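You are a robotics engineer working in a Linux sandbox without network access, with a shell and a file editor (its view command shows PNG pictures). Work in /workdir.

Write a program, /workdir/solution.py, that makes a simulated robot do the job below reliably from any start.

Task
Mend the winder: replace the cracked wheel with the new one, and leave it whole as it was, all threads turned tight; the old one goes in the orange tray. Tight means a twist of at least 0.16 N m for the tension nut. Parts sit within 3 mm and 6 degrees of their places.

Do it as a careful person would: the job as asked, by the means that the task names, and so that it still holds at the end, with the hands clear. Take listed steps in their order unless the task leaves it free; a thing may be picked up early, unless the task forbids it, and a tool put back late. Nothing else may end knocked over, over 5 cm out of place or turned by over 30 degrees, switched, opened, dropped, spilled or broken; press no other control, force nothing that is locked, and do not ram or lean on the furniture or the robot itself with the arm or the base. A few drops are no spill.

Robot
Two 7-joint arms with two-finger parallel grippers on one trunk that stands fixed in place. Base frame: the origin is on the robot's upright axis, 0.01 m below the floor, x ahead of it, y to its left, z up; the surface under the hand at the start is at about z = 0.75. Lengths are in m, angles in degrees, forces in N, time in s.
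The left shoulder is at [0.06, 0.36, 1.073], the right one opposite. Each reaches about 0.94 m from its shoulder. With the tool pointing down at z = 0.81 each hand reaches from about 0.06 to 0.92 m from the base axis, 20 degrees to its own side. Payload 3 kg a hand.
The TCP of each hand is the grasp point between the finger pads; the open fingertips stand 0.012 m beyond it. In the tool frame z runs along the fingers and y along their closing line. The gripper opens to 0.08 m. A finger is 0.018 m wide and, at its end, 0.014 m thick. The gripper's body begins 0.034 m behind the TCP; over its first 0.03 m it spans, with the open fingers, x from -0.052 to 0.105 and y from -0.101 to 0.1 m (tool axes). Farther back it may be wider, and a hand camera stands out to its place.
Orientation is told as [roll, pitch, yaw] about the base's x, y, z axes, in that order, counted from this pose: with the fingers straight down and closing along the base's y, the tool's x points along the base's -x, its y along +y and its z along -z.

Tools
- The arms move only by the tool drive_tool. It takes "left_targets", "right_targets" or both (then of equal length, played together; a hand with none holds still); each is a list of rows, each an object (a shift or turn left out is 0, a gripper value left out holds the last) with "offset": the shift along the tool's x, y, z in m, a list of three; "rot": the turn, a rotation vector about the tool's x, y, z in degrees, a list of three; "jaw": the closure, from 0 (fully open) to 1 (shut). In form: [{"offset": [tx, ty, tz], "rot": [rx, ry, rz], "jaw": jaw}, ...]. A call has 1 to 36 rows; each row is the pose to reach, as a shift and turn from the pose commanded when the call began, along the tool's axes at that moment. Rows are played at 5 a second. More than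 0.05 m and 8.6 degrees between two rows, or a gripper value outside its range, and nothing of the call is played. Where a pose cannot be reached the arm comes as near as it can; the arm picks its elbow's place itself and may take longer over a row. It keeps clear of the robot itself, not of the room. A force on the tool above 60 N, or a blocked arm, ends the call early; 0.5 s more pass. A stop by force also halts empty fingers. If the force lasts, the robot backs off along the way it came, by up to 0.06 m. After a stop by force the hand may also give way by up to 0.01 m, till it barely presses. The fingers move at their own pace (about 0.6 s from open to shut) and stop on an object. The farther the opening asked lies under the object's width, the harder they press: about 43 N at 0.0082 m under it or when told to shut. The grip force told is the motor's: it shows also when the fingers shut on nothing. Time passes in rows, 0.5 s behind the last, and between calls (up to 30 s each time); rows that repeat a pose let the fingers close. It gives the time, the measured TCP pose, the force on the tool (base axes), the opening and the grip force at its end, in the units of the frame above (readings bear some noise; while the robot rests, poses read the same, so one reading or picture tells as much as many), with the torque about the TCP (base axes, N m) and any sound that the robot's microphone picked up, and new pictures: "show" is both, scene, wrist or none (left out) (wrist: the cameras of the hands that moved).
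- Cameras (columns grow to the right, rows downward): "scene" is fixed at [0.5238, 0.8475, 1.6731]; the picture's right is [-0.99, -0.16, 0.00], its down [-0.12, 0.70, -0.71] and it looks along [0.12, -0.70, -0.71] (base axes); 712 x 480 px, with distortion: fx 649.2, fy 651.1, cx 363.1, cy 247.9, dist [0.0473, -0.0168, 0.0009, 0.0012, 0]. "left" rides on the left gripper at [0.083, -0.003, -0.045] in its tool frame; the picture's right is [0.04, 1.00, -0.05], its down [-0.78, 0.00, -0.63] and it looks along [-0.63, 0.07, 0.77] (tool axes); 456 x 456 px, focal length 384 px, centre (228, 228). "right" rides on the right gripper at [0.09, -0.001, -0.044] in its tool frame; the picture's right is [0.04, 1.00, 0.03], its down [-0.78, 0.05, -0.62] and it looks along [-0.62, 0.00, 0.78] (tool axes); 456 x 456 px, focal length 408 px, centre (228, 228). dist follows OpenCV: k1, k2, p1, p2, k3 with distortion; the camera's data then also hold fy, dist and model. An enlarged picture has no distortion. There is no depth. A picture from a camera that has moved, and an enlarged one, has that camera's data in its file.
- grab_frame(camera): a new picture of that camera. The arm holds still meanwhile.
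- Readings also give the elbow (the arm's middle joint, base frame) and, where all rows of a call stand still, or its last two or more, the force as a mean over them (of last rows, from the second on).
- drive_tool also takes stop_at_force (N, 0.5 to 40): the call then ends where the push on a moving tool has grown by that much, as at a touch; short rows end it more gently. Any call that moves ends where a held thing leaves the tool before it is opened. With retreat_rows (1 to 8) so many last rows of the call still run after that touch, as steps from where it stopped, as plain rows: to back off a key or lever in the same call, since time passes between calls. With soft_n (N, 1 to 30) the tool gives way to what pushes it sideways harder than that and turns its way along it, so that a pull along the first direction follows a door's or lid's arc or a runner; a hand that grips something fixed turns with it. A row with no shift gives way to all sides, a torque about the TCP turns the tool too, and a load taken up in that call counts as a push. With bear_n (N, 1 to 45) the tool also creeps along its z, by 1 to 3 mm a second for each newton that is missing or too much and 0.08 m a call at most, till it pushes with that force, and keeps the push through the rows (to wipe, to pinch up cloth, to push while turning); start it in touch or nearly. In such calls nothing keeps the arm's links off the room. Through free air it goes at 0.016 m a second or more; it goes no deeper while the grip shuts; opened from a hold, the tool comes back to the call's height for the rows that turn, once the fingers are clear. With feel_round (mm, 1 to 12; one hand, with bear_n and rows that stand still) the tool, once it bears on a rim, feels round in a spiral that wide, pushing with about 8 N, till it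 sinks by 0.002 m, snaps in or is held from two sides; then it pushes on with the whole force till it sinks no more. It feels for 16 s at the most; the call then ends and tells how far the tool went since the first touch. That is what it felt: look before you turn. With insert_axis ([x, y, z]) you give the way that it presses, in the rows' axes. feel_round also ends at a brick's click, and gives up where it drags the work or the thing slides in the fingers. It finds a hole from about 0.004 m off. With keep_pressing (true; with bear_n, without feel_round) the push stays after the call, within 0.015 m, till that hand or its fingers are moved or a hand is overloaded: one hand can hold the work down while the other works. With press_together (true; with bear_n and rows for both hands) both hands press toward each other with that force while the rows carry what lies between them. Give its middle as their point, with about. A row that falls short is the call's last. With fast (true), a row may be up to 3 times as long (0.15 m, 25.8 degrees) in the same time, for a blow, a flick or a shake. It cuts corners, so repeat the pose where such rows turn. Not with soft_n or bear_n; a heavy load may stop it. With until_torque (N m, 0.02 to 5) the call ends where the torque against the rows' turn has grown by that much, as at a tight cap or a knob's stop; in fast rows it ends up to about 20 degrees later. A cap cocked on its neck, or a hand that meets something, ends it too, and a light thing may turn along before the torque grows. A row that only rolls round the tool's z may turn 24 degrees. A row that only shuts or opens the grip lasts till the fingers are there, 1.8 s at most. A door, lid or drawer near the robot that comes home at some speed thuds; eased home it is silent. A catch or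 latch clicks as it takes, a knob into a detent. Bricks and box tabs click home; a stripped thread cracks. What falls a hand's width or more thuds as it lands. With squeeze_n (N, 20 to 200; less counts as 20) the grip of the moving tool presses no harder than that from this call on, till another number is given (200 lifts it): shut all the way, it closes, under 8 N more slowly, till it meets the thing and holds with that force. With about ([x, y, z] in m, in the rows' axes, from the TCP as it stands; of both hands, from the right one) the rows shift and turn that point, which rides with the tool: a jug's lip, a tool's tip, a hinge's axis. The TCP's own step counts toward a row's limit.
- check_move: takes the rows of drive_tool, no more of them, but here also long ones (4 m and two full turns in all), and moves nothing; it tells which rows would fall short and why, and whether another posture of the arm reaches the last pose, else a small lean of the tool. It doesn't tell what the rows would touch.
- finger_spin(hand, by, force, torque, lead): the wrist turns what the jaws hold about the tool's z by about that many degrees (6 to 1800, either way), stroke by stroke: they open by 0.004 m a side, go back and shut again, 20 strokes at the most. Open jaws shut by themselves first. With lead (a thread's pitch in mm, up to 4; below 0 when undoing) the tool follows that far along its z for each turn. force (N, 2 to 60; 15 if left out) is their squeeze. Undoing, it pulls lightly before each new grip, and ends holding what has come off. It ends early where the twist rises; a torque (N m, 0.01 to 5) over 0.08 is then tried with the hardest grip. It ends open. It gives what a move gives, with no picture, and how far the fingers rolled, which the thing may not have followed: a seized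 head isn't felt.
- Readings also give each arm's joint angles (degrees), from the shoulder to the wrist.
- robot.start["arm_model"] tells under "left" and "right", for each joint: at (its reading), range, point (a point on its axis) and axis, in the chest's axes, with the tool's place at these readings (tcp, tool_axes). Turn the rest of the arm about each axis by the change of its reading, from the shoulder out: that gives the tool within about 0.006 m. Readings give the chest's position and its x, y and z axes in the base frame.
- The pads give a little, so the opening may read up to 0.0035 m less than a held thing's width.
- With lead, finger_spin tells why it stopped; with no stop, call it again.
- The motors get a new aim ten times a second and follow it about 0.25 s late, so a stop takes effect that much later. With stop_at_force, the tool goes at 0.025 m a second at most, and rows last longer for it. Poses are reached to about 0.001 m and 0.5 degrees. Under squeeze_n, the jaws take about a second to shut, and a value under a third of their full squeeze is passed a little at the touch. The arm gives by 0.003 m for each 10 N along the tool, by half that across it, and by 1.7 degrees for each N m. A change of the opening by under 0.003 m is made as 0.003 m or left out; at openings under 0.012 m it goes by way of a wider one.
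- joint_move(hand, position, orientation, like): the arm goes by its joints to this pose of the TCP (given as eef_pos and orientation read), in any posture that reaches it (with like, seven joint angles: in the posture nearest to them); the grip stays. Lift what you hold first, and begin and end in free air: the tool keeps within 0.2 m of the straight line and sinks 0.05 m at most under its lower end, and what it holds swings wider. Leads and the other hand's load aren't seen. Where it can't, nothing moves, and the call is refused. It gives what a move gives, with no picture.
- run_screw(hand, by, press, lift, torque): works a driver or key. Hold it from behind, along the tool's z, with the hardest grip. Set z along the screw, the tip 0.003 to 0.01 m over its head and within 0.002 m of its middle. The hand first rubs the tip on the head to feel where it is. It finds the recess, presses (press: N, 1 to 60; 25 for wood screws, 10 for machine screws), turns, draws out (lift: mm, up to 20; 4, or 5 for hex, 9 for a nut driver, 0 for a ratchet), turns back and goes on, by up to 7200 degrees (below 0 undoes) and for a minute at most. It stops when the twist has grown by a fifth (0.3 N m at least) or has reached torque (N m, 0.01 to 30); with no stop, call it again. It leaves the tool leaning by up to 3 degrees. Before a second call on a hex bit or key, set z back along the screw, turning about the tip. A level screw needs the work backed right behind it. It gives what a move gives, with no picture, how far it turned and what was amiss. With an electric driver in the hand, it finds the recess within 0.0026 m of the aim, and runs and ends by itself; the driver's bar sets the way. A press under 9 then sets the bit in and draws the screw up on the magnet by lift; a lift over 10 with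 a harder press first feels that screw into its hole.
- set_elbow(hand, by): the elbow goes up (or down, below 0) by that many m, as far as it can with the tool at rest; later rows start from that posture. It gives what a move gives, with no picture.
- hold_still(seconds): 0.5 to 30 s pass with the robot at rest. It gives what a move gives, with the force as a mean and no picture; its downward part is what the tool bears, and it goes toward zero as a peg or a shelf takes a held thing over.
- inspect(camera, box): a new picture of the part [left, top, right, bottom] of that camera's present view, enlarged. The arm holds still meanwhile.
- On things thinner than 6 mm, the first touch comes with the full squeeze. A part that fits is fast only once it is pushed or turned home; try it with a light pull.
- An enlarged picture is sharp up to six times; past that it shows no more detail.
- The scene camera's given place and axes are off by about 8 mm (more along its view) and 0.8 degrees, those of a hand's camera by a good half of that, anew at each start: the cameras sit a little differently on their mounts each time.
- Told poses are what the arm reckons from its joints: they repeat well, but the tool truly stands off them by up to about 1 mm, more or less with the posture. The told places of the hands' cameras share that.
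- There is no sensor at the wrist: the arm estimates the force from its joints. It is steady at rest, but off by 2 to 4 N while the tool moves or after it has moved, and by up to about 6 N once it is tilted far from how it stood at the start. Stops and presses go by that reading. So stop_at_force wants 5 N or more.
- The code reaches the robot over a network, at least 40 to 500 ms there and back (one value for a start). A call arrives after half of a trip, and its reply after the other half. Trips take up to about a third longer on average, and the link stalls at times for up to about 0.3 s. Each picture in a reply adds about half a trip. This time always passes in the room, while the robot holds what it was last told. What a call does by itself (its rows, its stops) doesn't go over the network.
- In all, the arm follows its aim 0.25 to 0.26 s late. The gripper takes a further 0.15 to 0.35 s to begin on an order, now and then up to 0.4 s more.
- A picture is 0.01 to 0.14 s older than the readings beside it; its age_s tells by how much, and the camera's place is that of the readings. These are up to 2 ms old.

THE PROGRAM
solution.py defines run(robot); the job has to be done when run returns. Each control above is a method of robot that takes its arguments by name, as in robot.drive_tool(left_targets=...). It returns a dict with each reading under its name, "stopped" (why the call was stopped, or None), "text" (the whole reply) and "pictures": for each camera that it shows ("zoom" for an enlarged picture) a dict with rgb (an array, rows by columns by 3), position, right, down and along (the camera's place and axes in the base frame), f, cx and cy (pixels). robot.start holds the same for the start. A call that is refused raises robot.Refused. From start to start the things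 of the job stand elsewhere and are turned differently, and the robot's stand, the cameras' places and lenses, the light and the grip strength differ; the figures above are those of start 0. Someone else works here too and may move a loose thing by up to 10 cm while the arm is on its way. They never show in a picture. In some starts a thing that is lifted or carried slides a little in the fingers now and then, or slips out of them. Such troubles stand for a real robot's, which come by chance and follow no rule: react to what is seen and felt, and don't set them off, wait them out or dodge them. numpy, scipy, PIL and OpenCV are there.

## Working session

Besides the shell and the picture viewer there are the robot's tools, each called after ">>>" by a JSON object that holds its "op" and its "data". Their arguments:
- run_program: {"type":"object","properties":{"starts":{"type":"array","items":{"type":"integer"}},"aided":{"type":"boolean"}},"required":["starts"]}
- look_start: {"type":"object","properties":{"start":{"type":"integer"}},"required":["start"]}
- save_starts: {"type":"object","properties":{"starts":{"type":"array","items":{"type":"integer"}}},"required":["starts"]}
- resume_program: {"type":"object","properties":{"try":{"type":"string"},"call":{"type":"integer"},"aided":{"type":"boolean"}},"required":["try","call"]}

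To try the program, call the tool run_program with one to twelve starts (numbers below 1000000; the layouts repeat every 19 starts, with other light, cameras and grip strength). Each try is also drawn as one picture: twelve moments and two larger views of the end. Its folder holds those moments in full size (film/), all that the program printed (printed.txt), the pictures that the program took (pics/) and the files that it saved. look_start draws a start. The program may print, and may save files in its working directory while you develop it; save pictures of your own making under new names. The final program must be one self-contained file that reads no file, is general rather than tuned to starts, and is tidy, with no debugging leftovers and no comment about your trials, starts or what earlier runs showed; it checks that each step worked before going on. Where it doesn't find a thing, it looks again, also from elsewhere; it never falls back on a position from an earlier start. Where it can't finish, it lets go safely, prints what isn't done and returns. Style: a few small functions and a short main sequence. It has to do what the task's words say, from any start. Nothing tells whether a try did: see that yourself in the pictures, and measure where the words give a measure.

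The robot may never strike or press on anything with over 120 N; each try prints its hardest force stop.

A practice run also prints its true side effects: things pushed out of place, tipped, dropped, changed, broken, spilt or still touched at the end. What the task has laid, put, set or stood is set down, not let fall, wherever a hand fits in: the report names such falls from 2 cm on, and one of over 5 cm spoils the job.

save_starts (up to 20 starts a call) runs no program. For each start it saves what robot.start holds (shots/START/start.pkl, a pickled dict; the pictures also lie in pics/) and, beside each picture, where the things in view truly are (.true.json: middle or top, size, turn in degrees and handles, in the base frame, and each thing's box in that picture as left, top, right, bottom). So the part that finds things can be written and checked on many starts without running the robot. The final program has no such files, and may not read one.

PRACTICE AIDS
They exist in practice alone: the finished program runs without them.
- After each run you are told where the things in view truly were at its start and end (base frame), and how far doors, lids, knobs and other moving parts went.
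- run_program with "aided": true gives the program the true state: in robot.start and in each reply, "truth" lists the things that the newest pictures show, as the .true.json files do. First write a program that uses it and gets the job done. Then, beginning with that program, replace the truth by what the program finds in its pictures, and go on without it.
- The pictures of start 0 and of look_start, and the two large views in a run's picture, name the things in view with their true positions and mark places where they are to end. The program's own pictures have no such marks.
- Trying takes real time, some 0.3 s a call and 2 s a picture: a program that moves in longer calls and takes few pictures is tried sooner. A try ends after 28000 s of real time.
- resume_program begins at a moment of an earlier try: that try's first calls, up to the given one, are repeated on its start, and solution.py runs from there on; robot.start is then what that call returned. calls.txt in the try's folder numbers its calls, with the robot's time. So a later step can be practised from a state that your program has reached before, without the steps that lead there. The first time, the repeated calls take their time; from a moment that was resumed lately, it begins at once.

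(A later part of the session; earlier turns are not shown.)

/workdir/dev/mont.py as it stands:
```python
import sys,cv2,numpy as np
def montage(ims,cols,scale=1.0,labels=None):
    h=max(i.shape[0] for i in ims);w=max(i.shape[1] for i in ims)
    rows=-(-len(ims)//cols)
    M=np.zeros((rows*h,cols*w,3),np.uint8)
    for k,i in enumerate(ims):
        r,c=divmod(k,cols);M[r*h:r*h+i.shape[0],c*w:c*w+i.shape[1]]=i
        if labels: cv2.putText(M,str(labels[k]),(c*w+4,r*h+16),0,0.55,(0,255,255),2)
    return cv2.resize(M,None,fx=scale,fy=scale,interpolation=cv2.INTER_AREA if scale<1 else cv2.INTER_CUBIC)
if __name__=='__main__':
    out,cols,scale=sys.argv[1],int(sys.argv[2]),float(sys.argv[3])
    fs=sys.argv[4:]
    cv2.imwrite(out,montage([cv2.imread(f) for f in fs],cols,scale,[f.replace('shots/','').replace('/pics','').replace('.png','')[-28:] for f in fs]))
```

>>> {"op": "run_program", "data": {"starts": [0,1,2,3,4,5,6,7,8,9], "aided": true}}

```text
start 0: the program ran to its end; ended at 73 s after 35 calls; force stops 0; side effects: none; picture: runs/012_start0/film.png
truly, at the start (base frame, m): bobbin winder middle [0.659, -0.044, 0.796], turned -59.0 degrees; new wheel middle [0.712, -0.176, 0.756], turned -62.0 degrees; pressure disc middle [0.659, -0.044, 0.813], turned -59.0 degrees; tension spring middle [0.659, -0.044, 0.825], turned -59.0 degrees; tension nut middle [0.659, -0.044, 0.841], turned -59.0 degrees; cracked wheel middle [0.659, -0.044, 0.803], turned -59.0 degrees; orange tray top [0.67, 0.192, 0.754], turned -114.0 degrees; orange tray middle [0.67, 0.192, 0.762], turned -114.0 degrees; binding nut middle [0.699, 0.396, 0.774], turned -104.0 degrees; binding strip middle [0.81, 0.369, 0.771], turned -104.0 degrees; card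 rest middle [0.77, 0.427, 0.758], turned -104.0 degrees; cream cotton swatch middle [0.722, 0.488, 0.768], turned -104.0 degrees
truly, at the end (base frame, m): bobbin winder middle [0.659, -0.044, 0.796], turned -59.0 degrees; new wheel middle [0.712, -0.176, 0.756], turned -62.0 degrees; orange tray top [0.67, 0.192, 0.754], turned -114.0 degrees; orange tray middle [0.67, 0.192, 0.762], turned -114.0 degrees; binding nut middle [0.699, 0.396, 0.774], turned -104.0 degrees; binding strip middle [0.81, 0.369, 0.771], turned -104.0 degrees; card rest middle [0.77, 0.427, 0.758], turned -104.0 degrees; cream cotton swatch middle [0.722, 0.488, 0.768], turned -104.0 degrees; purple lining swatch middle [0.865, 0.453, 0.768], turned -104.0 degrees; leaflet middle [0.972, -0.058, 0.884], turned -103.0 degrees

start 1: the program ran to its end; ended at 64 s after 35 calls; force stops 0; side effects: none; picture: runs/012_start1/film.png
truly, at the start (base frame, m): bobbin winder middle [0.738, -0.065, 0.792], turned -111.0 degrees; new wheel middle [0.505, 0.0, 0.75], turned -137.0 degrees; pressure disc middle [0.738, -0.065, 0.809], turned -111.0 degrees; tension spring middle [0.738, -0.065, 0.822], turned -111.0 degrees; tension nut middle [0.738, -0.065, 0.838], turned -111.0 degrees; cracked wheel middle [0.738, -0.065, 0.799], turned -111.0 degrees; orange tray top [0.59, 0.22, 0.748], turned -87.0 degrees; orange tray middle [0.59, 0.22, 0.757], turned -87.0 degrees; binding strip middle [0.613, 0.384, 0.765], turned -122.0 degrees; purple lining swatch middle [0.693, 0.439, 0.763], turned -122.0 degrees; card rest middle [0.589, 0.452, 0.752], turned -122.0 degrees
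truly, at the end (base frame, m): bobbin winder middle [0.738, -0.065, 0.792], turned -111.0 degrees; new wheel middle [0.505, 0.0, 0.75], turned -137.0 degrees; orange tray top [0.59, 0.22, 0.748], turned -87.0 degrees; orange tray middle [0.59, 0.22, 0.757], turned -87.0 degrees; binding strip middle [0.613, 0.384, 0.765], turned -122.0 degrees; card rest middle [0.589, 0.452, 0.752], turned -122.0 degrees; purple lining swatch middle [0.693, 0.439, 0.763], turned -122.0 degrees; leaflet middle [0.928, 0.019, 0.88], turned -86.0 degrees

start 2: the program ran to its end; ended at 64 s after 36 calls; force stops 0; side effects: none; picture: runs/012_start2/film.png
truly, at the start (base frame, m): bobbin winder middle [0.763, 0.165, 0.801], turned -86.0 degrees; new wheel middle [0.812, -0.033, 0.754], turned -18.0 degrees; pressure disc middle [0.763, 0.165, 0.819], turned -86.0 degrees; tension spring middle [0.763, 0.165, 0.833], turned -86.0 degrees; tension nut middle [0.763, 0.165, 0.851], turned -86.0 degrees; cracked wheel middle [0.763, 0.165, 0.808], turned -86.0 degrees; orange tray top [0.687, 0.377, 0.751], turned -96.0 degrees; binding nut middle [0.613, 0.566, 0.771], turned -88.0 degrees; orange tray middle [0.687, 0.377, 0.76], turned -96.0 degrees
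truly, at the end (base frame, m): bobbin winder middle [0.763, 0.165, 0.801], turned -86.0 degrees; new wheel middle [0.812, -0.033, 0.754], turned -18.0 degrees; orange tray top [0.687, 0.377, 0.751], turned -96.0 degrees; orange tray middle [0.687, 0.377, 0.76], turned -96.0 degrees; binding strip middle [0.724, 0.57, 0.768], turned -88.0 degrees; leaflet middle [0.951, 0.324, 0.884], turned -84.0 degrees; card rest middle [0.672, 0.611, 0.756], turned -88.0 degrees; purple lining swatch middle [0.754, 0.657, 0.765], turned -88.0 degrees

start 3: the program ran to its end; ended at 57 s after 35 calls; force stops 0; side effects: none; picture: runs/012_start3/film.png
truly, at the start (base frame, m): bobbin winder middle [0.667, -0.032, 0.8], turned -96.0 degrees; new wheel middle [0.602, -0.227, 0.754], turned 111.0 degrees; pressure disc middle [0.667, -0.032, 0.818], turned -96.0 degrees; tension spring middle [0.667, -0.032, 0.832], turned -96.0 degrees; tension nut middle [0.667, -0.032, 0.85], turned -96.0 degrees; cracked wheel middle [0.667, -0.032, 0.807], turned -96.0 degrees; orange tray top [0.654, 0.175, 0.751], turned -96.0 degrees; orange tray middle [0.654, 0.175, 0.76], turned -96.0 degrees; binding nut middle [0.623, 0.404, 0.77], turned -113.0 degrees; binding strip middle [0.729, 0.36, 0.766], turned -113.0 degrees; card rest middle [0.697, 0.42, 0.755], turned -113.0 degrees; cream cotton swatch middle [0.657, 0.483, 0.764], turned -113.0 degrees; purple lining swatch middle [0.794, 0.426, 0.764], turned -113.0 degrees
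truly, at the end (base frame, m): bobbin winder middle [0.667, -0.032, 0.8], turned -96.0 degrees; new wheel middle [0.602, -0.227, 0.754], turned 111.0 degrees; orange tray top [0.654, 0.175, 0.751], turned -96.0 degrees; orange tray middle [0.654, 0.175, 0.76], turned -96.0 degrees; binding strip middle [0.729, 0.36, 0.766], turned -113.0 degrees; binding nut middle [0.623, 0.404, 0.77], turned -113.0 degrees; card rest middle [0.697, 0.42, 0.755], turned -113.0 degrees; purple lining swatch middle [0.794, 0.426, 0.764], turned -113.0 degrees; leaflet middle [0.969, 0.089, 0.889], turned -102.0 degrees; cream cotton swatch middle [0.657, 0.483, 0.764], turned -113.0 degrees

start 4: the program ran to its end; ended at 57 s after 36 calls; force stops 0; side effects: none; picture: runs/012_start4/film.png
truly, at the start (base frame, m): bobbin winder middle [0.617, 0.012, 0.786], turned -55.0 degrees; new wheel middle [0.65, -0.219, 0.742], turned -125.0 degrees; pressure disc middle [0.617, 0.012, 0.804], turned -55.0 degrees; tension spring middle [0.617, 0.012, 0.817], turned -55.0 degrees; tension nut middle [0.617, 0.012, 0.834], turned -55.0 degrees; cracked wheel middle [0.617, 0.012, 0.793], turned -55.0 degrees; orange tray top [0.57, 0.212, 0.74], turned -86.0 degrees; orange tray middle [0.57, 0.212, 0.749], turned -86.0 degrees; binding nut middle [0.473, 0.384, 0.76], turned -76.0 degrees; binding strip middle [0.582, 0.411, 0.756], turned -76.0 degrees; card rest middle [0.521, 0.445, 0.744], turned -76.0 degrees; cone holder middle [0.779, -0.429, 0.752], turned -42.0 degrees
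truly, at the end (base frame, m): bobbin winder middle [0.617, 0.012, 0.786], turned -55.0 degrees; new wheel middle [0.65, -0.219, 0.742], turned -125.0 degrees; pressure disc middle [0.617, 0.012, 0.804], turned -55.0 degrees; tension spring middle [0.617, 0.012, 0.817], turned -55.0 degrees; tension nut middle [0.617, 0.012, 0.834], turned -55.0 degrees; cracked wheel middle [0.617, 0.012, 0.793], turned -55.0 degrees; orange tray top [0.57, 0.212, 0.74], turned -86.0 degrees; orange tray middle [0.57, 0.212, 0.749], turned -86.0 degrees; binding nut middle [0.473, 0.384, 0.76], turned -76.0 degrees; binding strip middle [0.582, 0.411, 0.756], turned -76.0 degrees; card rest middle [0.521, 0.445, 0.744], turned -76.0 degrees; purple lining swatch middle [0.592, 0.512, 0.754], turned -76.0 degrees; leaflet middle [0.936, 0.056, 0.863], turned -62.0 degrees

start 5: the program ran to its end; ended at 64 s after 36 calls; force stops 0; side effects: none; picture: runs/012_start5/film.png
truly, at the start (base frame, m): bobbin winder middle [0.421, 0.009, 0.784], turned -80.0 degrees; new wheel middle [0.646, -0.092, 0.74], turned 167.0 degrees; pressure disc middle [0.421, 0.009, 0.803], turned -80.0 degrees; tension spring middle [0.421, 0.009, 0.816], turned -80.0 degrees; tension nut middle [0.421, 0.009, 0.833], turned -80.0 degrees; cracked wheel middle [0.421, 0.009, 0.792], turned -80.0 degrees; orange tray top [0.574, 0.131, 0.737], turned -112.0 degrees; orange tray middle [0.574, 0.131, 0.745], turned -112.0 degrees; cone holder middle [0.662, -0.369, 0.751], turned -110.0 degrees; binding nut middle [0.419, 0.398, 0.756], turned -67.0 degrees; binding strip middle [0.533, 0.446, 0.753], turned -67.0 degrees; leaflet middle [0.842, 0.148, 0.863], turned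 -70.0 degrees; card rest middle [0.463, 0.464, 0.741], turned -67.0 degrees
truly, at the end (base frame, m): bobbin winder middle [0.421, 0.009, 0.784], turned -80.0 degrees; new wheel middle [0.646, -0.092, 0.74], turned 167.0 degrees; pressure disc middle [0.421, 0.009, 0.803], turned -80.0 degrees; tension spring middle [0.421, 0.009, 0.816], turned -80.0 degrees; tension nut middle [0.421, 0.009, 0.833], turned -80.0 degrees; cracked wheel middle [0.421, 0.009, 0.792], turned -80.0 degrees; orange tray top [0.574, 0.131, 0.737], turned -112.0 degrees; orange tray middle [0.574, 0.131, 0.745], turned -112.0 degrees; leaflet middle [0.842, 0.148, 0.863], turned -70.0 degrees; binding nut middle [0.419, 0.398, 0.756], turned -67.0 degrees; card rest middle [0.463, 0.464, 0.741], turned -67.0 degrees; cream cotton swatch middle [0.385, 0.479, 0.751], turned -67.0 degrees; purple lining swatch middle [0.532, 0.541, 0.751], turned -67.0 degrees

start 6: the program ran to its end; ended at 57 s after 34 calls; force stops 0; side effects: none; picture: runs/012_start6/film.png
truly, at the start (base frame, m): bobbin winder middle [0.754, 0.055, 0.796], turned -82.0 degrees; new wheel middle [0.608, 0.122, 0.753], turned 69.0 degrees; pressure disc middle [0.754, 0.055, 0.814], turned -82.0 degrees; tension spring middle [0.754, 0.055, 0.827], turned -82.0 degrees; tension nut middle [0.754, 0.055, 0.844], turned -82.0 degrees; cracked wheel middle [0.754, 0.055, 0.804], turned -82.0 degrees; orange tray top [0.623, 0.251, 0.75], turned -88.0 degrees; binding nut middle [0.526, 0.465, 0.77], turned -104.0 degrees; orange tray middle [0.623, 0.251, 0.76], turned -88.0 degrees; binding strip middle [0.635, 0.438, 0.766], turned -104.0 degrees; card rest middle [0.595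, 0.492, 0.754], turned -104.0 degrees; cream cotton swatch middle [0.547, 0.548, 0.764], turned -104.0 degrees; purple lining swatch middle [0.688, 0.513, 0.764], turned -104.0 degrees
truly, at the end (base frame, m): bobbin winder middle [0.754, 0.055, 0.796], turned -82.0 degrees; new wheel middle [0.608, 0.122, 0.753], turned 69.0 degrees; orange tray top [0.623, 0.251, 0.75], turned -88.0 degrees; orange tray middle [0.623, 0.251, 0.76], turned -88.0 degrees; binding strip middle [0.635, 0.438, 0.766], turned -104.0 degrees; card rest middle [0.595, 0.492, 0.754], turned -104.0 degrees; leaflet middle [0.964, 0.149, 0.872], turned -88.0 degrees

start 7: the program ran to its end; ended at 53 s after 34 calls; force stops 0; side effects: none; picture: runs/012_start7/film.png
truly, at the start (base frame, m): bobbin winder middle [0.646, 0.209, 0.792], turned -30.0 degrees; new wheel middle [0.716, 0.065, 0.748], turned -106.0 degrees; pressure disc middle [0.646, 0.209, 0.809], turned -30.0 degrees; tension spring middle [0.646, 0.209, 0.822], turned -30.0 degrees; tension nut middle [0.646, 0.209, 0.839], turned -30.0 degrees; cracked wheel middle [0.646, 0.209, 0.799], turned -30.0 degrees; orange tray top [0.565, 0.382, 0.745], turned -63.0 degrees; binding strip middle [0.55, 0.543, 0.761], turned -99.0 degrees; orange tray middle [0.565, 0.382, 0.754], turned -63.0 degrees; card rest middle [0.506, 0.596, 0.749], turned -99.0 degrees; purple lining swatch middle [0.598, 0.629, 0.758], turned -99.0 degrees; cream cotton swatch middle [0.452, 0.651, 0.758], turned -99.0 degrees
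truly, at the end (base frame, m): bobbin winder middle [0.646, 0.209, 0.792], turned -30.0 degrees; new wheel middle [0.716, 0.065, 0.748], turned -106.0 degrees; pressure disc middle [0.646, 0.209, 0.809], turned -30.0 degrees; tension spring middle [0.646, 0.209, 0.822], turned -30.0 degrees; tension nut middle [0.646, 0.209, 0.839], turned -30.0 degrees; cracked wheel middle [0.646, 0.209, 0.799], turned -30.0 degrees; orange tray top [0.565, 0.382, 0.745], turned -63.0 degrees; orange tray middle [0.565, 0.382, 0.754], turned -63.0 degrees; binding strip middle [0.55, 0.543, 0.761], turned -99.0 degrees; binding nut middle [0.437, 0.56, 0.764], turned -99.0 degrees; card rest middle [0.506, 0.596, 0.749], turned -99.0 degrees; purple lining swatch middle [0.598, 0.629, 0.758], turned -99.0 degrees; cream cotton swatch middle [0.452, 0.651, 0.758], turned -99.0 degrees; leaflet middle [0.906, 0.247, 0.871], turned -82.0 degrees; swatch book back middle [0.458, 0.776, 0.762], turned -92.0 degrees

start 8: the program ran to its end; ended at 69 s after 35 calls; force stops 0; side effects: none; picture: runs/012_start8/film.png
truly, at the start (base frame, m): bobbin winder middle [0.658, -0.181, 0.791], turned -79.0 degrees; new wheel middle [0.829, -0.185, 0.745], turned -161.0 degrees; pressure disc middle [0.658, -0.181, 0.81], turned -79.0 degrees; tension spring middle [0.658, -0.181, 0.823], turned -79.0 degrees; tension nut middle [0.658, -0.181, 0.841], turned -79.0 degrees; cracked wheel middle [0.658, -0.181, 0.799], turned -79.0 degrees; orange tray top [0.682, 0.057, 0.742], turned -100.0 degrees; binding nut middle [0.71, 0.235, 0.763], turned -124.0 degrees; orange tray middle [0.682, 0.057, 0.75], turned -100.0 degrees; binding strip middle [0.808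, 0.168, 0.76], turned -124.0 degrees; card rest middle [0.79, 0.238, 0.747], turned -124.0 degrees; cream cotton swatch middle [0.764, 0.313, 0.757], turned -124.0 degrees; purple lining swatch middle [0.891, 0.226, 0.757], turned -124.0 degrees; swatch book back middle [0.807, 0.469, 0.761], turned -91.0 degrees
truly, at the end (base frame, m): bobbin winder middle [0.658, -0.181, 0.791], turned -79.0 degrees; new wheel middle [0.829, -0.185, 0.745], turned -161.0 degrees; pressure disc middle [0.658, -0.181, 0.81], turned -79.0 degrees; tension spring middle [0.658, -0.181, 0.823], turned -79.0 degrees; tension nut middle [0.658, -0.181, 0.841], turned -79.0 degrees; cracked wheel middle [0.658, -0.181, 0.799], turned -79.0 degrees; orange tray top [0.682, 0.057, 0.742], turned -100.0 degrees; orange tray middle [0.682, 0.057, 0.75], turned -100.0 degrees; binding strip middle [0.808, 0.168, 0.76], turned -124.0 degrees; binding nut middle [0.71, 0.235, 0.763], turned -124.0 degrees; card rest middle [0.79, 0.238, 0.747], turned -124.0 degrees; cream cotton swatch middle [0.764, 0.313, 0.757], turned -124.0 degrees; purple lining swatch middle [0.891, 0.226, 0.757], turned -124.0 degrees; leaflet middle [1.016, -0.132, 0.874], turned -86.0 degrees

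start 9: the program ran to its end; ended at 67 s after 36 calls; force stops 0; side effects: none; picture: runs/012_start9/film.png
truly, at the start (base frame, m): bobbin winder middle [0.603, 0.007, 0.787], turned -91.0 degrees; new wheel middle [0.634, -0.146, 0.744], turned -168.0 degrees; pressure disc middle [0.603, 0.007, 0.805], turned -91.0 degrees; tension nut middle [0.603, 0.007, 0.834], turned -91.0 degrees; cracked wheel middle [0.603, 0.007, 0.794], turned -91.0 degrees; orange tray top [0.639, 0.209, 0.742], turned -74.0 degrees; cone holder middle [0.7, -0.514, 0.755], turned -101.0 degrees; orange tray middle [0.639, 0.209, 0.75], turned -74.0 degrees; binding nut middle [0.604, 0.432, 0.762], turned -107.0 degrees; cone holder middle [0.827, -0.531, 0.755], turned -101.0 degrees; cone pad middle [0.698, -0.587, 0.742], turned -92.0 degrees; binding strip middle [0.713, 0.398, 0.759], turned -107.0 degrees; card rest middle [0.676, 0.454, 0.746], turned -107.0 degrees; cream cotton swatch middle [0.63, 0.514, 0.756], turned -107.0 degrees; cone pad middle [0.788, -0.59, 0.742], turned -92.0 degrees; leaflet middle [0.879, 0.054, 0.875], turned -93.0 degrees
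truly, at the end (base frame, m): bobbin winder middle [0.603, 0.007, 0.787], turned -91.0 degrees; new wheel middle [0.634, -0.146, 0.744], turned -168.0 degrees; pressure disc middle [0.603, 0.007, 0.805], turned -91.0 degrees; tension nut middle [0.603, 0.007, 0.834], turned -91.0 degrees; cracked wheel middle [0.603, 0.007, 0.794], turned -91.0 degrees; orange tray top [0.639, 0.209, 0.742], turned -74.0 degrees; orange tray middle [0.639, 0.209, 0.75], turned -74.0 degrees; leaflet middle [0.879, 0.054, 0.875], turned -93.0 degrees; card rest middle [0.676, 0.454, 0.746], turned -107.0 degrees; cream cotton swatch middle [0.63, 0.514, 0.756], turned -107.0 degrees; swatch book back middle [0.748, 0.594, 0.76], turned -93.0 degrees
```

>>> {"op": "run_program", "data": {"starts": [10,11,12,13,14,15,16,17,18,21,27,30], "aided": true}}

```text
start 10: the program ran to its end; ended at 75 s after 35 calls; force stops 0; side effects: none; picture: runs/013_start10/film.png
truly, at the start (base frame, m): bobbin winder middle [0.772, -0.077, 0.793], turned -110.0 degrees; new wheel middle [0.774, -0.247, 0.746], turned 125.0 degrees; pressure disc middle [0.772, -0.077, 0.812], turned -110.0 degrees; tension spring middle [0.772, -0.077, 0.826], turned -110.0 degrees; tension nut middle [0.772, -0.077, 0.844], turned -110.0 degrees; cracked wheel middle [0.772, -0.077, 0.801], turned -110.0 degrees; orange tray top [0.744, 0.141, 0.743], turned -71.0 degrees; binding nut middle [0.674, 0.33, 0.762], turned -120.0 degrees; orange tray middle [0.744, 0.141, 0.751], turned -71.0 degrees; binding strip middle [0.779, 0.27, 0.759], turned -120.0 degrees; card rest middle [0.753, 0.337, 0.747], turned -120.0 degrees; cream cotton swatch middle [0.719, 0.409, 0.756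], turned -120.0 degrees
truly, at the end (base frame, m): bobbin winder middle [0.772, -0.077, 0.793], turned -110.0 degrees; new wheel middle [0.774, -0.247, 0.746], turned 125.0 degrees; pressure disc middle [0.772, -0.077, 0.812], turned -110.0 degrees; tension spring middle [0.772, -0.077, 0.826], turned -110.0 degrees; tension nut middle [0.772, -0.077, 0.844], turned -110.0 degrees; cracked wheel middle [0.772, -0.077, 0.801], turned -110.0 degrees; orange tray top [0.744, 0.141, 0.743], turned -71.0 degrees; orange tray middle [0.744, 0.141, 0.751], turned -71.0 degrees; binding strip middle [0.779, 0.27, 0.759], turned -120.0 degrees; binding nut middle [0.674, 0.33, 0.762], turned -120.0 degrees; card rest middle [0.753, 0.337, 0.747], turned -120.0 degrees; purple lining swatch middle [0.856, 0.331, 0.756], turned -120.0 degrees; cream cotton swatch middle [0.719, 0.409, 0.756], turned -120.0 degrees; leaflet middle [1.091, 0.061, 0.882], turned -83.0 degrees; swatch book back middle [0.761, 0.515, 0.761], turned -112.0 degrees

start 11: the program ran to its end; ended at 57 s after 35 calls; force stops 0; side effects: none; picture: runs/013_start11/film.png
truly, at the start (base frame, m): bobbin winder middle [0.723, -0.009, 0.781], turned -93.0 degrees; new wheel middle [0.845, 0.081, 0.737], turned 155.0 degrees; pressure disc middle [0.723, -0.009, 0.799], turned -93.0 degrees; tension spring middle [0.723, -0.009, 0.812], turned -93.0 degrees; tension nut middle [0.723, -0.009, 0.829], turned -93.0 degrees; cracked wheel middle [0.723, -0.009, 0.788], turned -93.0 degrees; orange tray top [0.766, 0.177, 0.734], turned -81.0 degrees; binding nut middle [0.718, 0.357, 0.753], turned -123.0 degrees; cream cotton swatch middle [0.769, 0.433, 0.748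], turned -123.0 degrees; binding strip middle [0.815, 0.293, 0.75], turned -123.0 degrees; orange tray middle [0.766, 0.177, 0.742], turned -81.0 degrees; card rest middle [0.796, 0.36, 0.738], turned -123.0 degrees; purple lining swatch middle [0.893, 0.351, 0.748], turned -123.0 degrees
truly, at the end (base frame, m): bobbin winder middle [0.723, -0.009, 0.781], turned -93.0 degrees; new wheel middle [0.845, 0.081, 0.737], turned 155.0 degrees; pressure disc middle [0.723, -0.009, 0.799], turned -93.0 degrees; tension spring middle [0.723, -0.009, 0.812], turned -93.0 degrees; tension nut middle [0.723, -0.009, 0.829], turned -93.0 degrees; cracked wheel middle [0.723, -0.009, 0.788], turned -93.0 degrees; orange tray top [0.766, 0.177, 0.734], turned -81.0 degrees; orange tray middle [0.766, 0.177, 0.742], turned -81.0 degrees; binding strip middle [0.815, 0.293, 0.75], turned -123.0 degrees; binding nut middle [0.718, 0.357, 0.753], turned -123.0 degrees; card rest middle [0.796, 0.36, 0.738], turned -123.0 degrees; cream cotton swatch middle [0.769, 0.433, 0.748], turned -123.0 degrees; leaflet middle [1.01, -0.029, 0.872], turned -93.0 degrees

start 12: the program crashed; ended at 47 s after 27 calls; force stops 0; side effects: none; picture: runs/013_start12/film.png
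truly, at the start (base frame, m): bobbin winder middle [0.677, -0.276, 0.795], turned -74.0 degrees; new wheel middle [0.621, -0.498, 0.751], turned -136.0 degrees; pressure disc middle [0.677, -0.276, 0.813], turned -74.0 degrees; tension spring middle [0.677, -0.276, 0.826], turned -74.0 degrees; tension nut middle [0.677, -0.276, 0.843], turned -74.0 degrees; cracked wheel middle [0.677, -0.276, 0.802], turned -74.0 degrees; orange tray top [0.666, -0.041, 0.748], turned -87.0 degrees; binding nut middle [0.697, 0.127, 0.767], turned -100.0 degrees; orange tray middle [0.666, -0.041, 0.756], turned -87.0 degrees; cream cotton swatch middle [0.713, 0.217, 0.762], turned -100.0 degrees; card rest middle [0.773, 0.16, 0.752], turned -100.0 degrees; binding strip middle [0.823, 0.105, 0.765], turned -100.0 degrees; purple lining swatch middle [0.876, 0.189, 0.762], turned -100.0 degrees
truly, at the end (base frame, m): bobbin winder middle [0.677, -0.276, 0.795], turned -74.0 degrees; new wheel middle [0.621, -0.498, 0.751], turned -136.0 degrees; pressure disc middle [0.677, -0.276, 0.813], turned -74.0 degrees; tension spring middle [0.677, -0.276, 0.826], turned -74.0 degrees; tension nut middle [0.677, -0.276, 0.843], turned -74.0 degrees; cracked wheel middle [0.677, -0.276, 0.802], turned -74.0 degrees; orange tray top [0.666, -0.041, 0.748], turned -87.0 degrees; leaflet middle [0.868, -0.352, 0.88], turned -101.0 degrees; orange tray middle [0.666, -0.041, 0.756], turned -87.0 degrees; binding nut middle [0.697, 0.127, 0.767], turned -100.0 degrees; binding strip middle [0.823, 0.105, 0.765], turned -100.0 degrees
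Traceback (most recent call last):
  File "solution.py", line 55, in run
    with open('log.txt','w') as f, contextlib.redirect_stdout(f): job(robot)
                                                                  ~~~^^^^^^^
  File "solution.py", line 84, in job
    c=C(n); go(h,np.array([c[0],c[1],z0+top+0.13]),b.az(h,c)+dy); snap(h,n)
            ~~^^^^^^^^^^^^^^^^^^^^^^^^^^^^^^^^^^^^^^^^^^^^^^^^^^
  File "solution.py", line 73, in go
    b.move(h,S+(p-S)*min(1,0.79/d),yaw,settle=2)
    ~~~~~~^^^^^^^^^^^^^^^^^^^^^^^^^^^^^^^^^^^^^^
  File "solution.py", line 41, in move
    return s.call('drive_tool',**{h+'_targets':rows},**k)
           ~~~~~~^^^^^^^^^^^^^^^^^^^^^^^^^^^^^^^^^^^^^^^^
  File "solution.py", line 18, in call
    r=s.note(getattr(s.r,name)(**k))
             ~~~~~~~~~~~~~~~~~^^^^^
Refused: row 1 steps farther than a row can; nothing moved

start 13: the program ran to its end; ended at 65 s after 36 calls; force stops 0; side effects: none; picture: runs/013_start13/film.png
truly, at the start (base frame, m): bobbin winder middle [0.734, 0.078, 0.802], turned -122.0 degrees; new wheel middle [0.728, -0.102, 0.755], turned 180.0 degrees; pressure disc middle [0.734, 0.078, 0.821], turned -122.0 degrees; tension spring middle [0.734, 0.078, 0.835], turned -122.0 degrees; tension nut middle [0.734, 0.078, 0.854], turned -122.0 degrees; cracked wheel middle [0.734, 0.078, 0.81], turned -122.0 degrees; orange tray top [0.574, 0.15, 0.752], turned -167.0 degrees; orange tray middle [0.574, 0.15, 0.761], turned -167.0 degrees; binding nut middle [0.698, 0.471, 0.77], turned -94.0 degrees; cone holder middle [0.592, -0.351, 0.765], turned -59.0 degrees; card rest middle [0.761, 0.511, 0.756], turned -94.0 degrees; binding strip middle [0.809, 0.464, 0.768], turned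 -94.0 degrees
truly, at the end (base frame, m): bobbin winder middle [0.734, 0.078, 0.802], turned -122.0 degrees; new wheel middle [0.728, -0.102, 0.755], turned 180.0 degrees; pressure disc middle [0.734, 0.078, 0.821], turned -122.0 degrees; tension spring middle [0.734, 0.078, 0.835], turned -122.0 degrees; tension nut middle [0.734, 0.078, 0.854], turned -122.0 degrees; cracked wheel middle [0.734, 0.078, 0.81], turned -122.0 degrees; orange tray top [0.574, 0.15, 0.752], turned -167.0 degrees; orange tray middle [0.574, 0.15, 0.761], turned -167.0 degrees; leaflet middle [0.988, 0.059, 0.877], turned -119.0 degrees; cone pad middle [0.548, -0.466, 0.752], turned -105.0 degrees; cone pad middle [0.525, -0.553, 0.752], turned -105.0 degrees

start 14: the program ran to its end; ended at 52 s after 34 calls; force stops 0; side effects: none; picture: runs/013_start14/film.png
truly, at the start (base frame, m): bobbin winder middle [0.703, 0.151, 0.799], turned -114.0 degrees; new wheel middle [0.597, 0.002, 0.753], turned -11.0 degrees; pressure disc middle [0.703, 0.151, 0.818], turned -114.0 degrees; tension spring middle [0.703, 0.151, 0.832], turned -114.0 degrees; tension nut middle [0.703, 0.151, 0.85], turned -114.0 degrees; cracked wheel middle [0.703, 0.151, 0.807], turned -114.0 degrees; orange tray top [0.581, 0.376, 0.75], turned -70.0 degrees; orange tray middle [0.581, 0.376, 0.759], turned -70.0 degrees; binding nut middle [0.54, 0.57, 0.769], turned -121.0 degrees; binding strip middle [0.643, 0.507, 0.766], turned -121.0 degrees; card rest middle [0.618, 0.571, 0.754], turned -121.0 degrees; cream cotton swatch middle [0.584, 0.641, 0.763], turned -121.0 degrees; purple lining swatch middle [0.717, 0.56, 0.763], turned -121.0 degrees
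truly, at the end (base frame, m): bobbin winder middle [0.703, 0.151, 0.799], turned -114.0 degrees; new wheel middle [0.597, 0.002, 0.753], turned -11.0 degrees; pressure disc middle [0.703, 0.151, 0.818], turned -114.0 degrees; tension spring middle [0.703, 0.151, 0.832], turned -114.0 degrees; tension nut middle [0.703, 0.151, 0.85], turned -114.0 degrees; cracked wheel middle [0.703, 0.151, 0.807], turned -114.0 degrees; orange tray top [0.581, 0.376, 0.75], turned -70.0 degrees; orange tray middle [0.581, 0.376, 0.759], turned -70.0 degrees; binding strip middle [0.643, 0.507, 0.766], turned -121.0 degrees; binding nut middle [0.54, 0.57, 0.769], turned -121.0 degrees; card rest middle [0.618, 0.571, 0.754], turned -121.0 degrees; purple lining swatch middle [0.717, 0.56, 0.763], turned -121.0 degrees; cream cotton swatch middle [0.584, 0.641, 0.763], turned -121.0 degrees; leaflet middle [0.937, 0.225, 0.886], turned -76.0 degrees; swatch book back middle [0.521, 0.765, 0.766], turned -91.0 degrees

start 15: the program ran to its end; ended at 61 s after 36 calls; force stops 0; side effects: none; picture: runs/013_start15/film.png
truly, at the start (base frame, m): bobbin winder middle [0.702, 0.011, 0.801], turned -81.0 degrees; new wheel middle [0.724, -0.228, 0.755], turned 31.0 degrees; pressure disc middle [0.702, 0.011, 0.82], turned -81.0 degrees; tension spring middle [0.702, 0.011, 0.834], turned -81.0 degrees; tension nut middle [0.702, 0.011, 0.852], turned -81.0 degrees; cracked wheel middle [0.702, 0.011, 0.809], turned -81.0 degrees; orange tray top [0.692, 0.235, 0.752], turned -97.0 degrees; binding nut middle [0.646, 0.364, 0.77], turned -56.0 degrees; orange tray middle [0.692, 0.235, 0.76], turned -97.0 degrees; cream cotton swatch middle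 [0.593, 0.444, 0.764], turned -56.0 degrees; cone holder middle [0.796, -0.464, 0.765], turned -95.0 degrees; card rest middle [0.671, 0.439, 0.755], turned -56.0 degrees; binding strip middle [0.742, 0.429, 0.767], turned -56.0 degrees
truly, at the end (base frame, m): bobbin winder middle [0.702, 0.011, 0.801], turned -81.0 degrees; new wheel middle [0.724, -0.228, 0.755], turned 31.0 degrees; pressure disc middle [0.702, 0.011, 0.82], turned -81.0 degrees; tension spring middle [0.702, 0.011, 0.834], turned -81.0 degrees; tension nut middle [0.702, 0.011, 0.852], turned -81.0 degrees; cracked wheel middle [0.702, 0.011, 0.809], turned -81.0 degrees; orange tray top [0.692, 0.235, 0.752], turned -97.0 degrees; orange tray middle [0.692, 0.235, 0.76], turned -97.0 degrees; binding nut middle [0.646, 0.364, 0.77], turned -56.0 degrees; binding strip middle [0.742, 0.429, 0.767], turned -56.0 degrees; card rest middle [0.671, 0.439, 0.755], turned -56.0 degrees; leaflet middle [0.919, 0.101, 0.871], turned -79.0 degrees

start 16: the program ran to its end; ended at 67 s after 35 calls; force stops 0; side effects: none; picture: runs/013_start16/film.png
truly, at the start (base frame, m): bobbin winder middle [0.555, -0.003, 0.786], turned -54.0 degrees; new wheel middle [0.73, -0.199, 0.741], turned 94.0 degrees; pressure disc middle [0.555, -0.003, 0.805], turned -54.0 degrees; tension spring middle [0.555, -0.003, 0.819], turned -54.0 degrees; tension nut middle [0.555, -0.003, 0.836], turned -54.0 degrees; cracked wheel middle [0.555, -0.003, 0.794], turned -54.0 degrees; orange tray top [0.561, 0.184, 0.738], turned -81.0 degrees; orange tray middle [0.561, 0.184, 0.746], turned -81.0 degrees; binding strip middle [0.624, 0.436, 0.754], turned -82.0 degrees; card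 rest middle [0.563, 0.47, 0.742], turned -82.0 degrees; cone holder middle [0.818, -0.462, 0.752], turned -71.0 degrees; cone pad middle [0.782, -0.572, 0.738], turned -80.0 degrees; leaflet middle [0.883, -0.021, 0.86], turned -92.0 degrees
truly, at the end (base frame, m): bobbin winder middle [0.555, -0.003, 0.786], turned -54.0 degrees; new wheel middle [0.73, -0.199, 0.741], turned 94.0 degrees; pressure disc middle [0.555, -0.003, 0.805], turned -54.0 degrees; tension spring middle [0.555, -0.003, 0.819], turned -54.0 degrees; tension nut middle [0.555, -0.003, 0.836], turned -54.0 degrees; cracked wheel middle [0.555, -0.003, 0.794], turned -54.0 degrees; orange tray top [0.561, 0.184, 0.738], turned -81.0 degrees; orange tray middle [0.561, 0.184, 0.746], turned -81.0 degrees; binding strip middle [0.624, 0.436, 0.754], turned -82.0 degrees; card rest middle [0.563, 0.47, 0.742], turned -82.0 degrees; leaflet middle [0.883, -0.021, 0.86], turned -92.0 degrees

start 17: the program ran to its end; ended at 63 s after 35 calls; force stops 0; side effects: none; picture: runs/013_start17/film.png
truly, at the start (base frame, m): bobbin winder middle [0.767, -0.038, 0.794], turned -83.0 degrees; new wheel middle [0.78, -0.175, 0.751], turned -114.0 degrees; pressure disc middle [0.767, -0.038, 0.812], turned -83.0 degrees; tension spring middle [0.767, -0.038, 0.825], turned -83.0 degrees; tension nut middle [0.767, -0.038, 0.842], turned -83.0 degrees; cracked wheel middle [0.767, -0.038, 0.801], turned -83.0 degrees; orange tray top [0.751, 0.156, 0.748], turned -84.0 degrees; orange tray middle [0.751, 0.156, 0.758], turned -84.0 degrees; binding nut middle [0.736, 0.332, 0.766], turned -83.0 degrees; cream cotton swatch middle [0.726, 0.419, 0.761], turned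 -83.0 degrees
truly, at the end (base frame, m): bobbin winder middle [0.767, -0.038, 0.794], turned -83.0 degrees; new wheel middle [0.78, -0.175, 0.751], turned -114.0 degrees; orange tray top [0.751, 0.156, 0.748], turned -84.0 degrees; orange tray middle [0.751, 0.156, 0.758], turned -84.0 degrees; binding strip middle [0.853, 0.346, 0.763], turned -83.0 degrees; leaflet middle [1.064, 0.045, 0.868], turned -91.0 degrees

start 18: the program ran to its end; ended at 59 s after 35 calls; force stops 0; side effects: none; picture: runs/013_start18/film.png
truly, at the start (base frame, m): bobbin winder middle [0.554, -0.115, 0.8], turned -81.0 degrees; new wheel middle [0.458, -0.052, 0.755], turned 40.0 degrees; pressure disc middle [0.554, -0.115, 0.818], turned -81.0 degrees; tension spring middle [0.554, -0.115, 0.831], turned -81.0 degrees; tension nut middle [0.554, -0.115, 0.848], turned -81.0 degrees; cracked wheel middle [0.554, -0.115, 0.807], turned -81.0 degrees; orange tray top [0.586, 0.111, 0.753], turned -98.0 degrees; cone holder middle [0.564, -0.402, 0.765], turned -132.0 degrees; orange tray middle [0.586, 0.111, 0.762], turned -98.0 degrees; cone pad middle [0.567, -0.507, 0.753], turned -95.0 degrees; cone holder middle [0.735, -0.433, 0.765], turned -96.0 degrees; cone pad middle [0.657, -0.515, 0.753], turned -95.0 degrees; cone pad middle [0.559, -0.596, 0.753], turned -95.0 degrees
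truly, at the end (base frame, m): bobbin winder middle [0.554, -0.115, 0.8], turned -81.0 degrees; new wheel middle [0.458, -0.052, 0.755], turned 40.0 degrees; pressure disc middle [0.554, -0.115, 0.818], turned -81.0 degrees; tension spring middle [0.554, -0.115, 0.831], turned -81.0 degrees; tension nut middle [0.554, -0.115, 0.848], turned -81.0 degrees; cracked wheel middle [0.554, -0.115, 0.807], turned -81.0 degrees; orange tray top [0.586, 0.111, 0.753], turned -98.0 degrees; orange tray middle [0.586, 0.111, 0.762], turned -98.0 degrees; leaflet middle [0.88, 0.024, 0.882], turned -96.0 degrees; cone holder middle [0.564, -0.402, 0.765], turned -132.0 degrees; cone pad middle [0.567, -0.507, 0.753], turned -95.0 degrees

start 21: the program ran to its end; ended at 74 s after 36 calls; force stops 0; side effects: none; picture: runs/013_start21/film.png
truly, at the start (base frame, m): bobbin winder middle [0.763, 0.165, 0.801], turned -86.0 degrees; new wheel middle [0.812, -0.033, 0.754], turned -18.0 degrees; pressure disc middle [0.763, 0.165, 0.819], turned -86.0 degrees; tension spring middle [0.763, 0.165, 0.833], turned -86.0 degrees; tension nut middle [0.763, 0.165, 0.851], turned -86.0 degrees; cracked wheel middle [0.763, 0.165, 0.808], turned -86.0 degrees; orange tray top [0.687, 0.377, 0.751], turned -96.0 degrees; cone holder middle [0.868, -0.266, 0.764], turned -39.0 degrees; orange tray middle [0.687, 0.377, 0.76], turned -96.0 degrees; cone pad middle [0.862, -0.396, 0.751], turned -82.0 degrees
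truly, at the end (base frame, m): bobbin winder middle [0.763, 0.165, 0.801], turned -86.0 degrees; new wheel middle [0.812, -0.033, 0.754], turned -18.0 degrees; pressure disc middle [0.763, 0.165, 0.819], turned -86.0 degrees; tension spring middle [0.763, 0.165, 0.833], turned -86.0 degrees; tension nut middle [0.763, 0.165, 0.851], turned -86.0 degrees; cracked wheel middle [0.763, 0.165, 0.808], turned -86.0 degrees; orange tray top [0.687, 0.377, 0.751], turned -96.0 degrees; orange tray middle [0.687, 0.377, 0.76], turned -96.0 degrees; binding strip middle [0.724, 0.57, 0.768], turned -88.0 degrees; leaflet middle [0.951, 0.324, 0.884], turned -84.0 degrees; card rest middle [0.672, 0.611, 0.756], turned -88.0 degrees

start 27: the program ran to its end; ended at 58 s after 35 calls; force stops 0; side effects: none; picture: runs/013_start27/film.png
truly, at the start (base frame, m): bobbin winder middle [0.658, -0.181, 0.791], turned -79.0 degrees; new wheel middle [0.829, -0.186, 0.745], turned -161.0 degrees; pressure disc middle [0.658, -0.181, 0.81], turned -79.0 degrees; tension spring middle [0.658, -0.181, 0.823], turned -79.0 degrees; tension nut middle [0.658, -0.181, 0.841], turned -79.0 degrees; cracked wheel middle [0.658, -0.181, 0.799], turned -79.0 degrees; orange tray top [0.682, 0.057, 0.742], turned -100.0 degrees; orange tray middle [0.682, 0.057, 0.75], turned -100.0 degrees; binding nut middle [0.71, 0.235, 0.763], turned -124.0 degrees; binding strip middle [0.808, 0.167, 0.76], turned -124.0 degrees
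truly, at the end (base frame, m): bobbin winder middle [0.658, -0.181, 0.791], turned -79.0 degrees; new wheel middle [0.829, -0.186, 0.745], turned -161.0 degrees; pressure disc middle [0.658, -0.181, 0.81], turned -79.0 degrees; tension spring middle [0.658, -0.181, 0.823], turned -79.0 degrees; tension nut middle [0.658, -0.181, 0.841], turned -79.0 degrees; cracked wheel middle [0.658, -0.181, 0.799], turned -79.0 degrees; orange tray top [0.682, 0.057, 0.742], turned -100.0 degrees; orange tray middle [0.682, 0.057, 0.75], turned -100.0 degrees; binding strip middle [0.808, 0.167, 0.76], turned -124.0 degrees; binding nut middle [0.71, 0.235, 0.763], turned -124.0 degrees; card rest middle [0.79, 0.237, 0.747], turned -124.0 degrees; cream cotton swatch middle [0.764, 0.313, 0.757], turned -124.0 degrees; purple lining swatch middle [0.891, 0.226, 0.757], turned -124.0 degrees; leaflet middle [1.016, -0.132, 0.874], turned -86.0 degrees

start 30: the program ran to its end; ended at 62 s after 35 calls; force stops 0; side effects: none; picture: runs/013_start30/film.png
truly, at the start (base frame, m): bobbin winder middle [0.723, -0.009, 0.781], turned -93.0 degrees; new wheel middle [0.845, 0.081, 0.737], turned 155.0 degrees; pressure disc middle [0.723, -0.009, 0.799], turned -93.0 degrees; tension spring middle [0.723, -0.009, 0.812], turned -93.0 degrees; tension nut middle [0.723, -0.009, 0.829], turned -93.0 degrees; cracked wheel middle [0.723, -0.009, 0.788], turned -93.0 degrees; orange tray top [0.766, 0.177, 0.734], turned -81.0 degrees; binding nut middle [0.718, 0.357, 0.753], turned -123.0 degrees; orange tray middle [0.766, 0.177, 0.742], turned -81.0 degrees; binding strip middle [0.815, 0.293, 0.75], turned -123.0 degrees; card rest middle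 [0.796, 0.36, 0.738], turned -123.0 degrees; cream cotton swatch middle [0.769, 0.433, 0.748], turned -123.0 degrees; purple lining swatch middle [0.893, 0.351, 0.748], turned -123.0 degrees
truly, at the end (base frame, m): bobbin winder middle [0.723, -0.009, 0.781], turned -93.0 degrees; new wheel middle [0.845, 0.081, 0.737], turned 155.0 degrees; pressure disc middle [0.723, -0.009, 0.799], turned -93.0 degrees; tension spring middle [0.723, -0.009, 0.812], turned -93.0 degrees; tension nut middle [0.723, -0.009, 0.829], turned -93.0 degrees; cracked wheel middle [0.723, -0.009, 0.788], turned -93.0 degrees; orange tray top [0.766, 0.177, 0.734], turned -81.0 degrees; orange tray middle [0.766, 0.177, 0.742], turned -81.0 degrees; binding strip middle [0.815, 0.293, 0.75], turned -123.0 degrees; binding nut middle [0.718, 0.357, 0.753], turned -123.0 degrees; card rest middle [0.796, 0.36, 0.738], turned -123.0 degrees; purple lining swatch middle [0.893, 0.351, 0.748], turned -123.0 degrees; cream cotton swatch middle [0.769, 0.433, 0.748], turned -123.0 degrees; leaflet middle [1.01, -0.029, 0.872], turned -93.0 degrees
```

```bash
cd /workdir; cat > dev/data.py <<'EOF'
import glob,pickle,numpy as np,cv2,sys
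sys.path.insert(0,'/workdir/dev')
from mont import montage
def load():
    D={}
    for f in glob.glob('/workdir/runs/01[23]_start*/data.pkl'):
        D[int(f.split('start')[1].split('/')[0])]=pickle.load(open(f,'rb'))
    return dict(sorted(D.items()))
def save(ims,cols,scale=1,labels=None,name='m'):
    cv2.imwrite(f'/workdir/dev/{name}.png',montage([np.ascontiguousarray(np.clip(i,0,255).astype(np.uint8)[...,::-1]) for i in ims],cols,scale,labels))
EOF
python -c "
from dev.data import *
D=load()
ims=[];L=[]
for s in [0,5,8,11,21]:
  for d in D[s][:6]: ims.append(d['pic']['rgb']);L.append(f\"{s} {d['tag']} {d['pos'][1]:.2f}\")
save(ims,6,0.6,L)
"; cat runs/012_start*/log.txt | cut -c1-200 | head
```

```text
(no output)
```

View /workdir/dev/m.png

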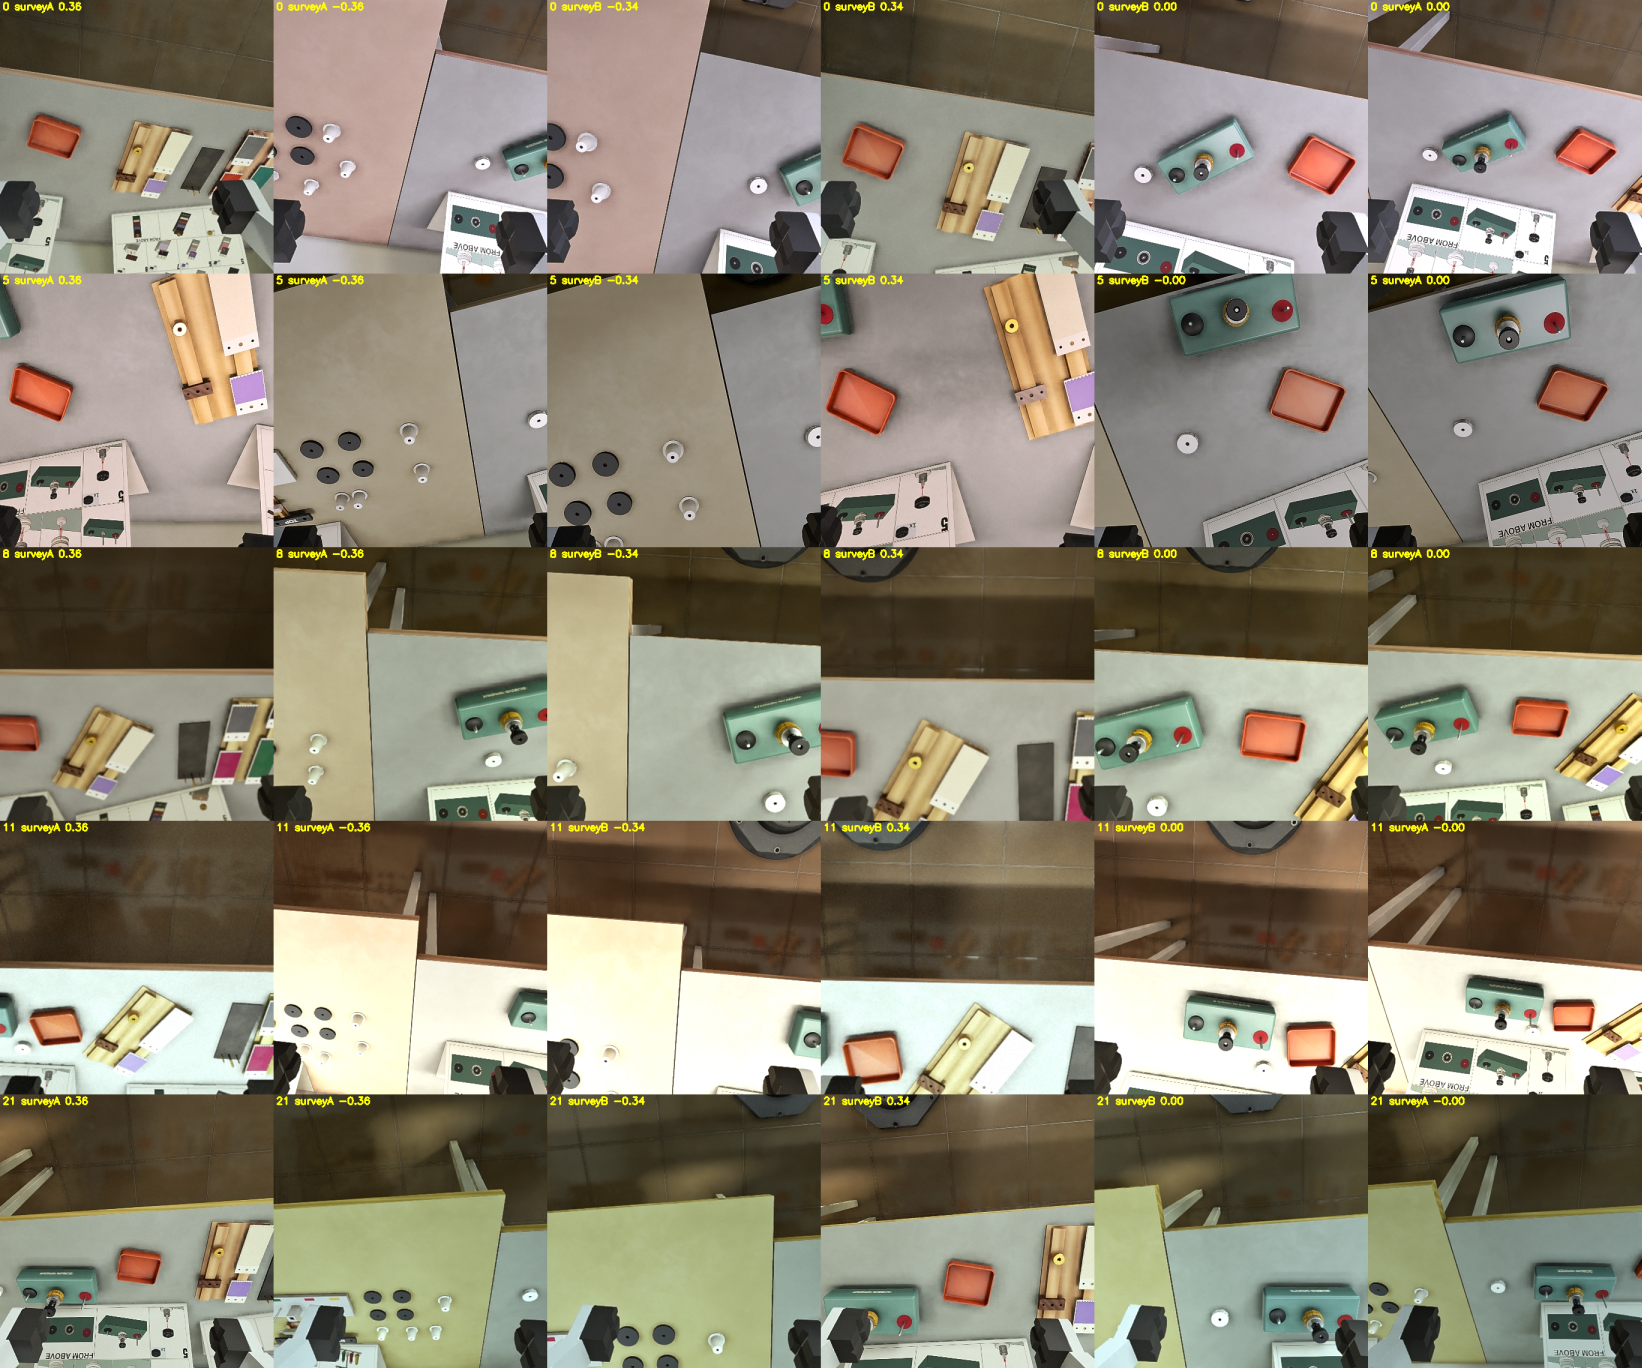

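```bash
cd /workdir; python -c "
from dev.data import *
D=load()
ims=[];L=[]
for s in [5,8,11,21,7,18]:
  for i in (6,7,9,11,12,13,14,15): d=D[s][i]; ims.append(d['pic']['rgb']);L.append(f\"{s} {d['tag']}\")
save(ims,8,0.47,L)
"
```

```text
(no output)
```

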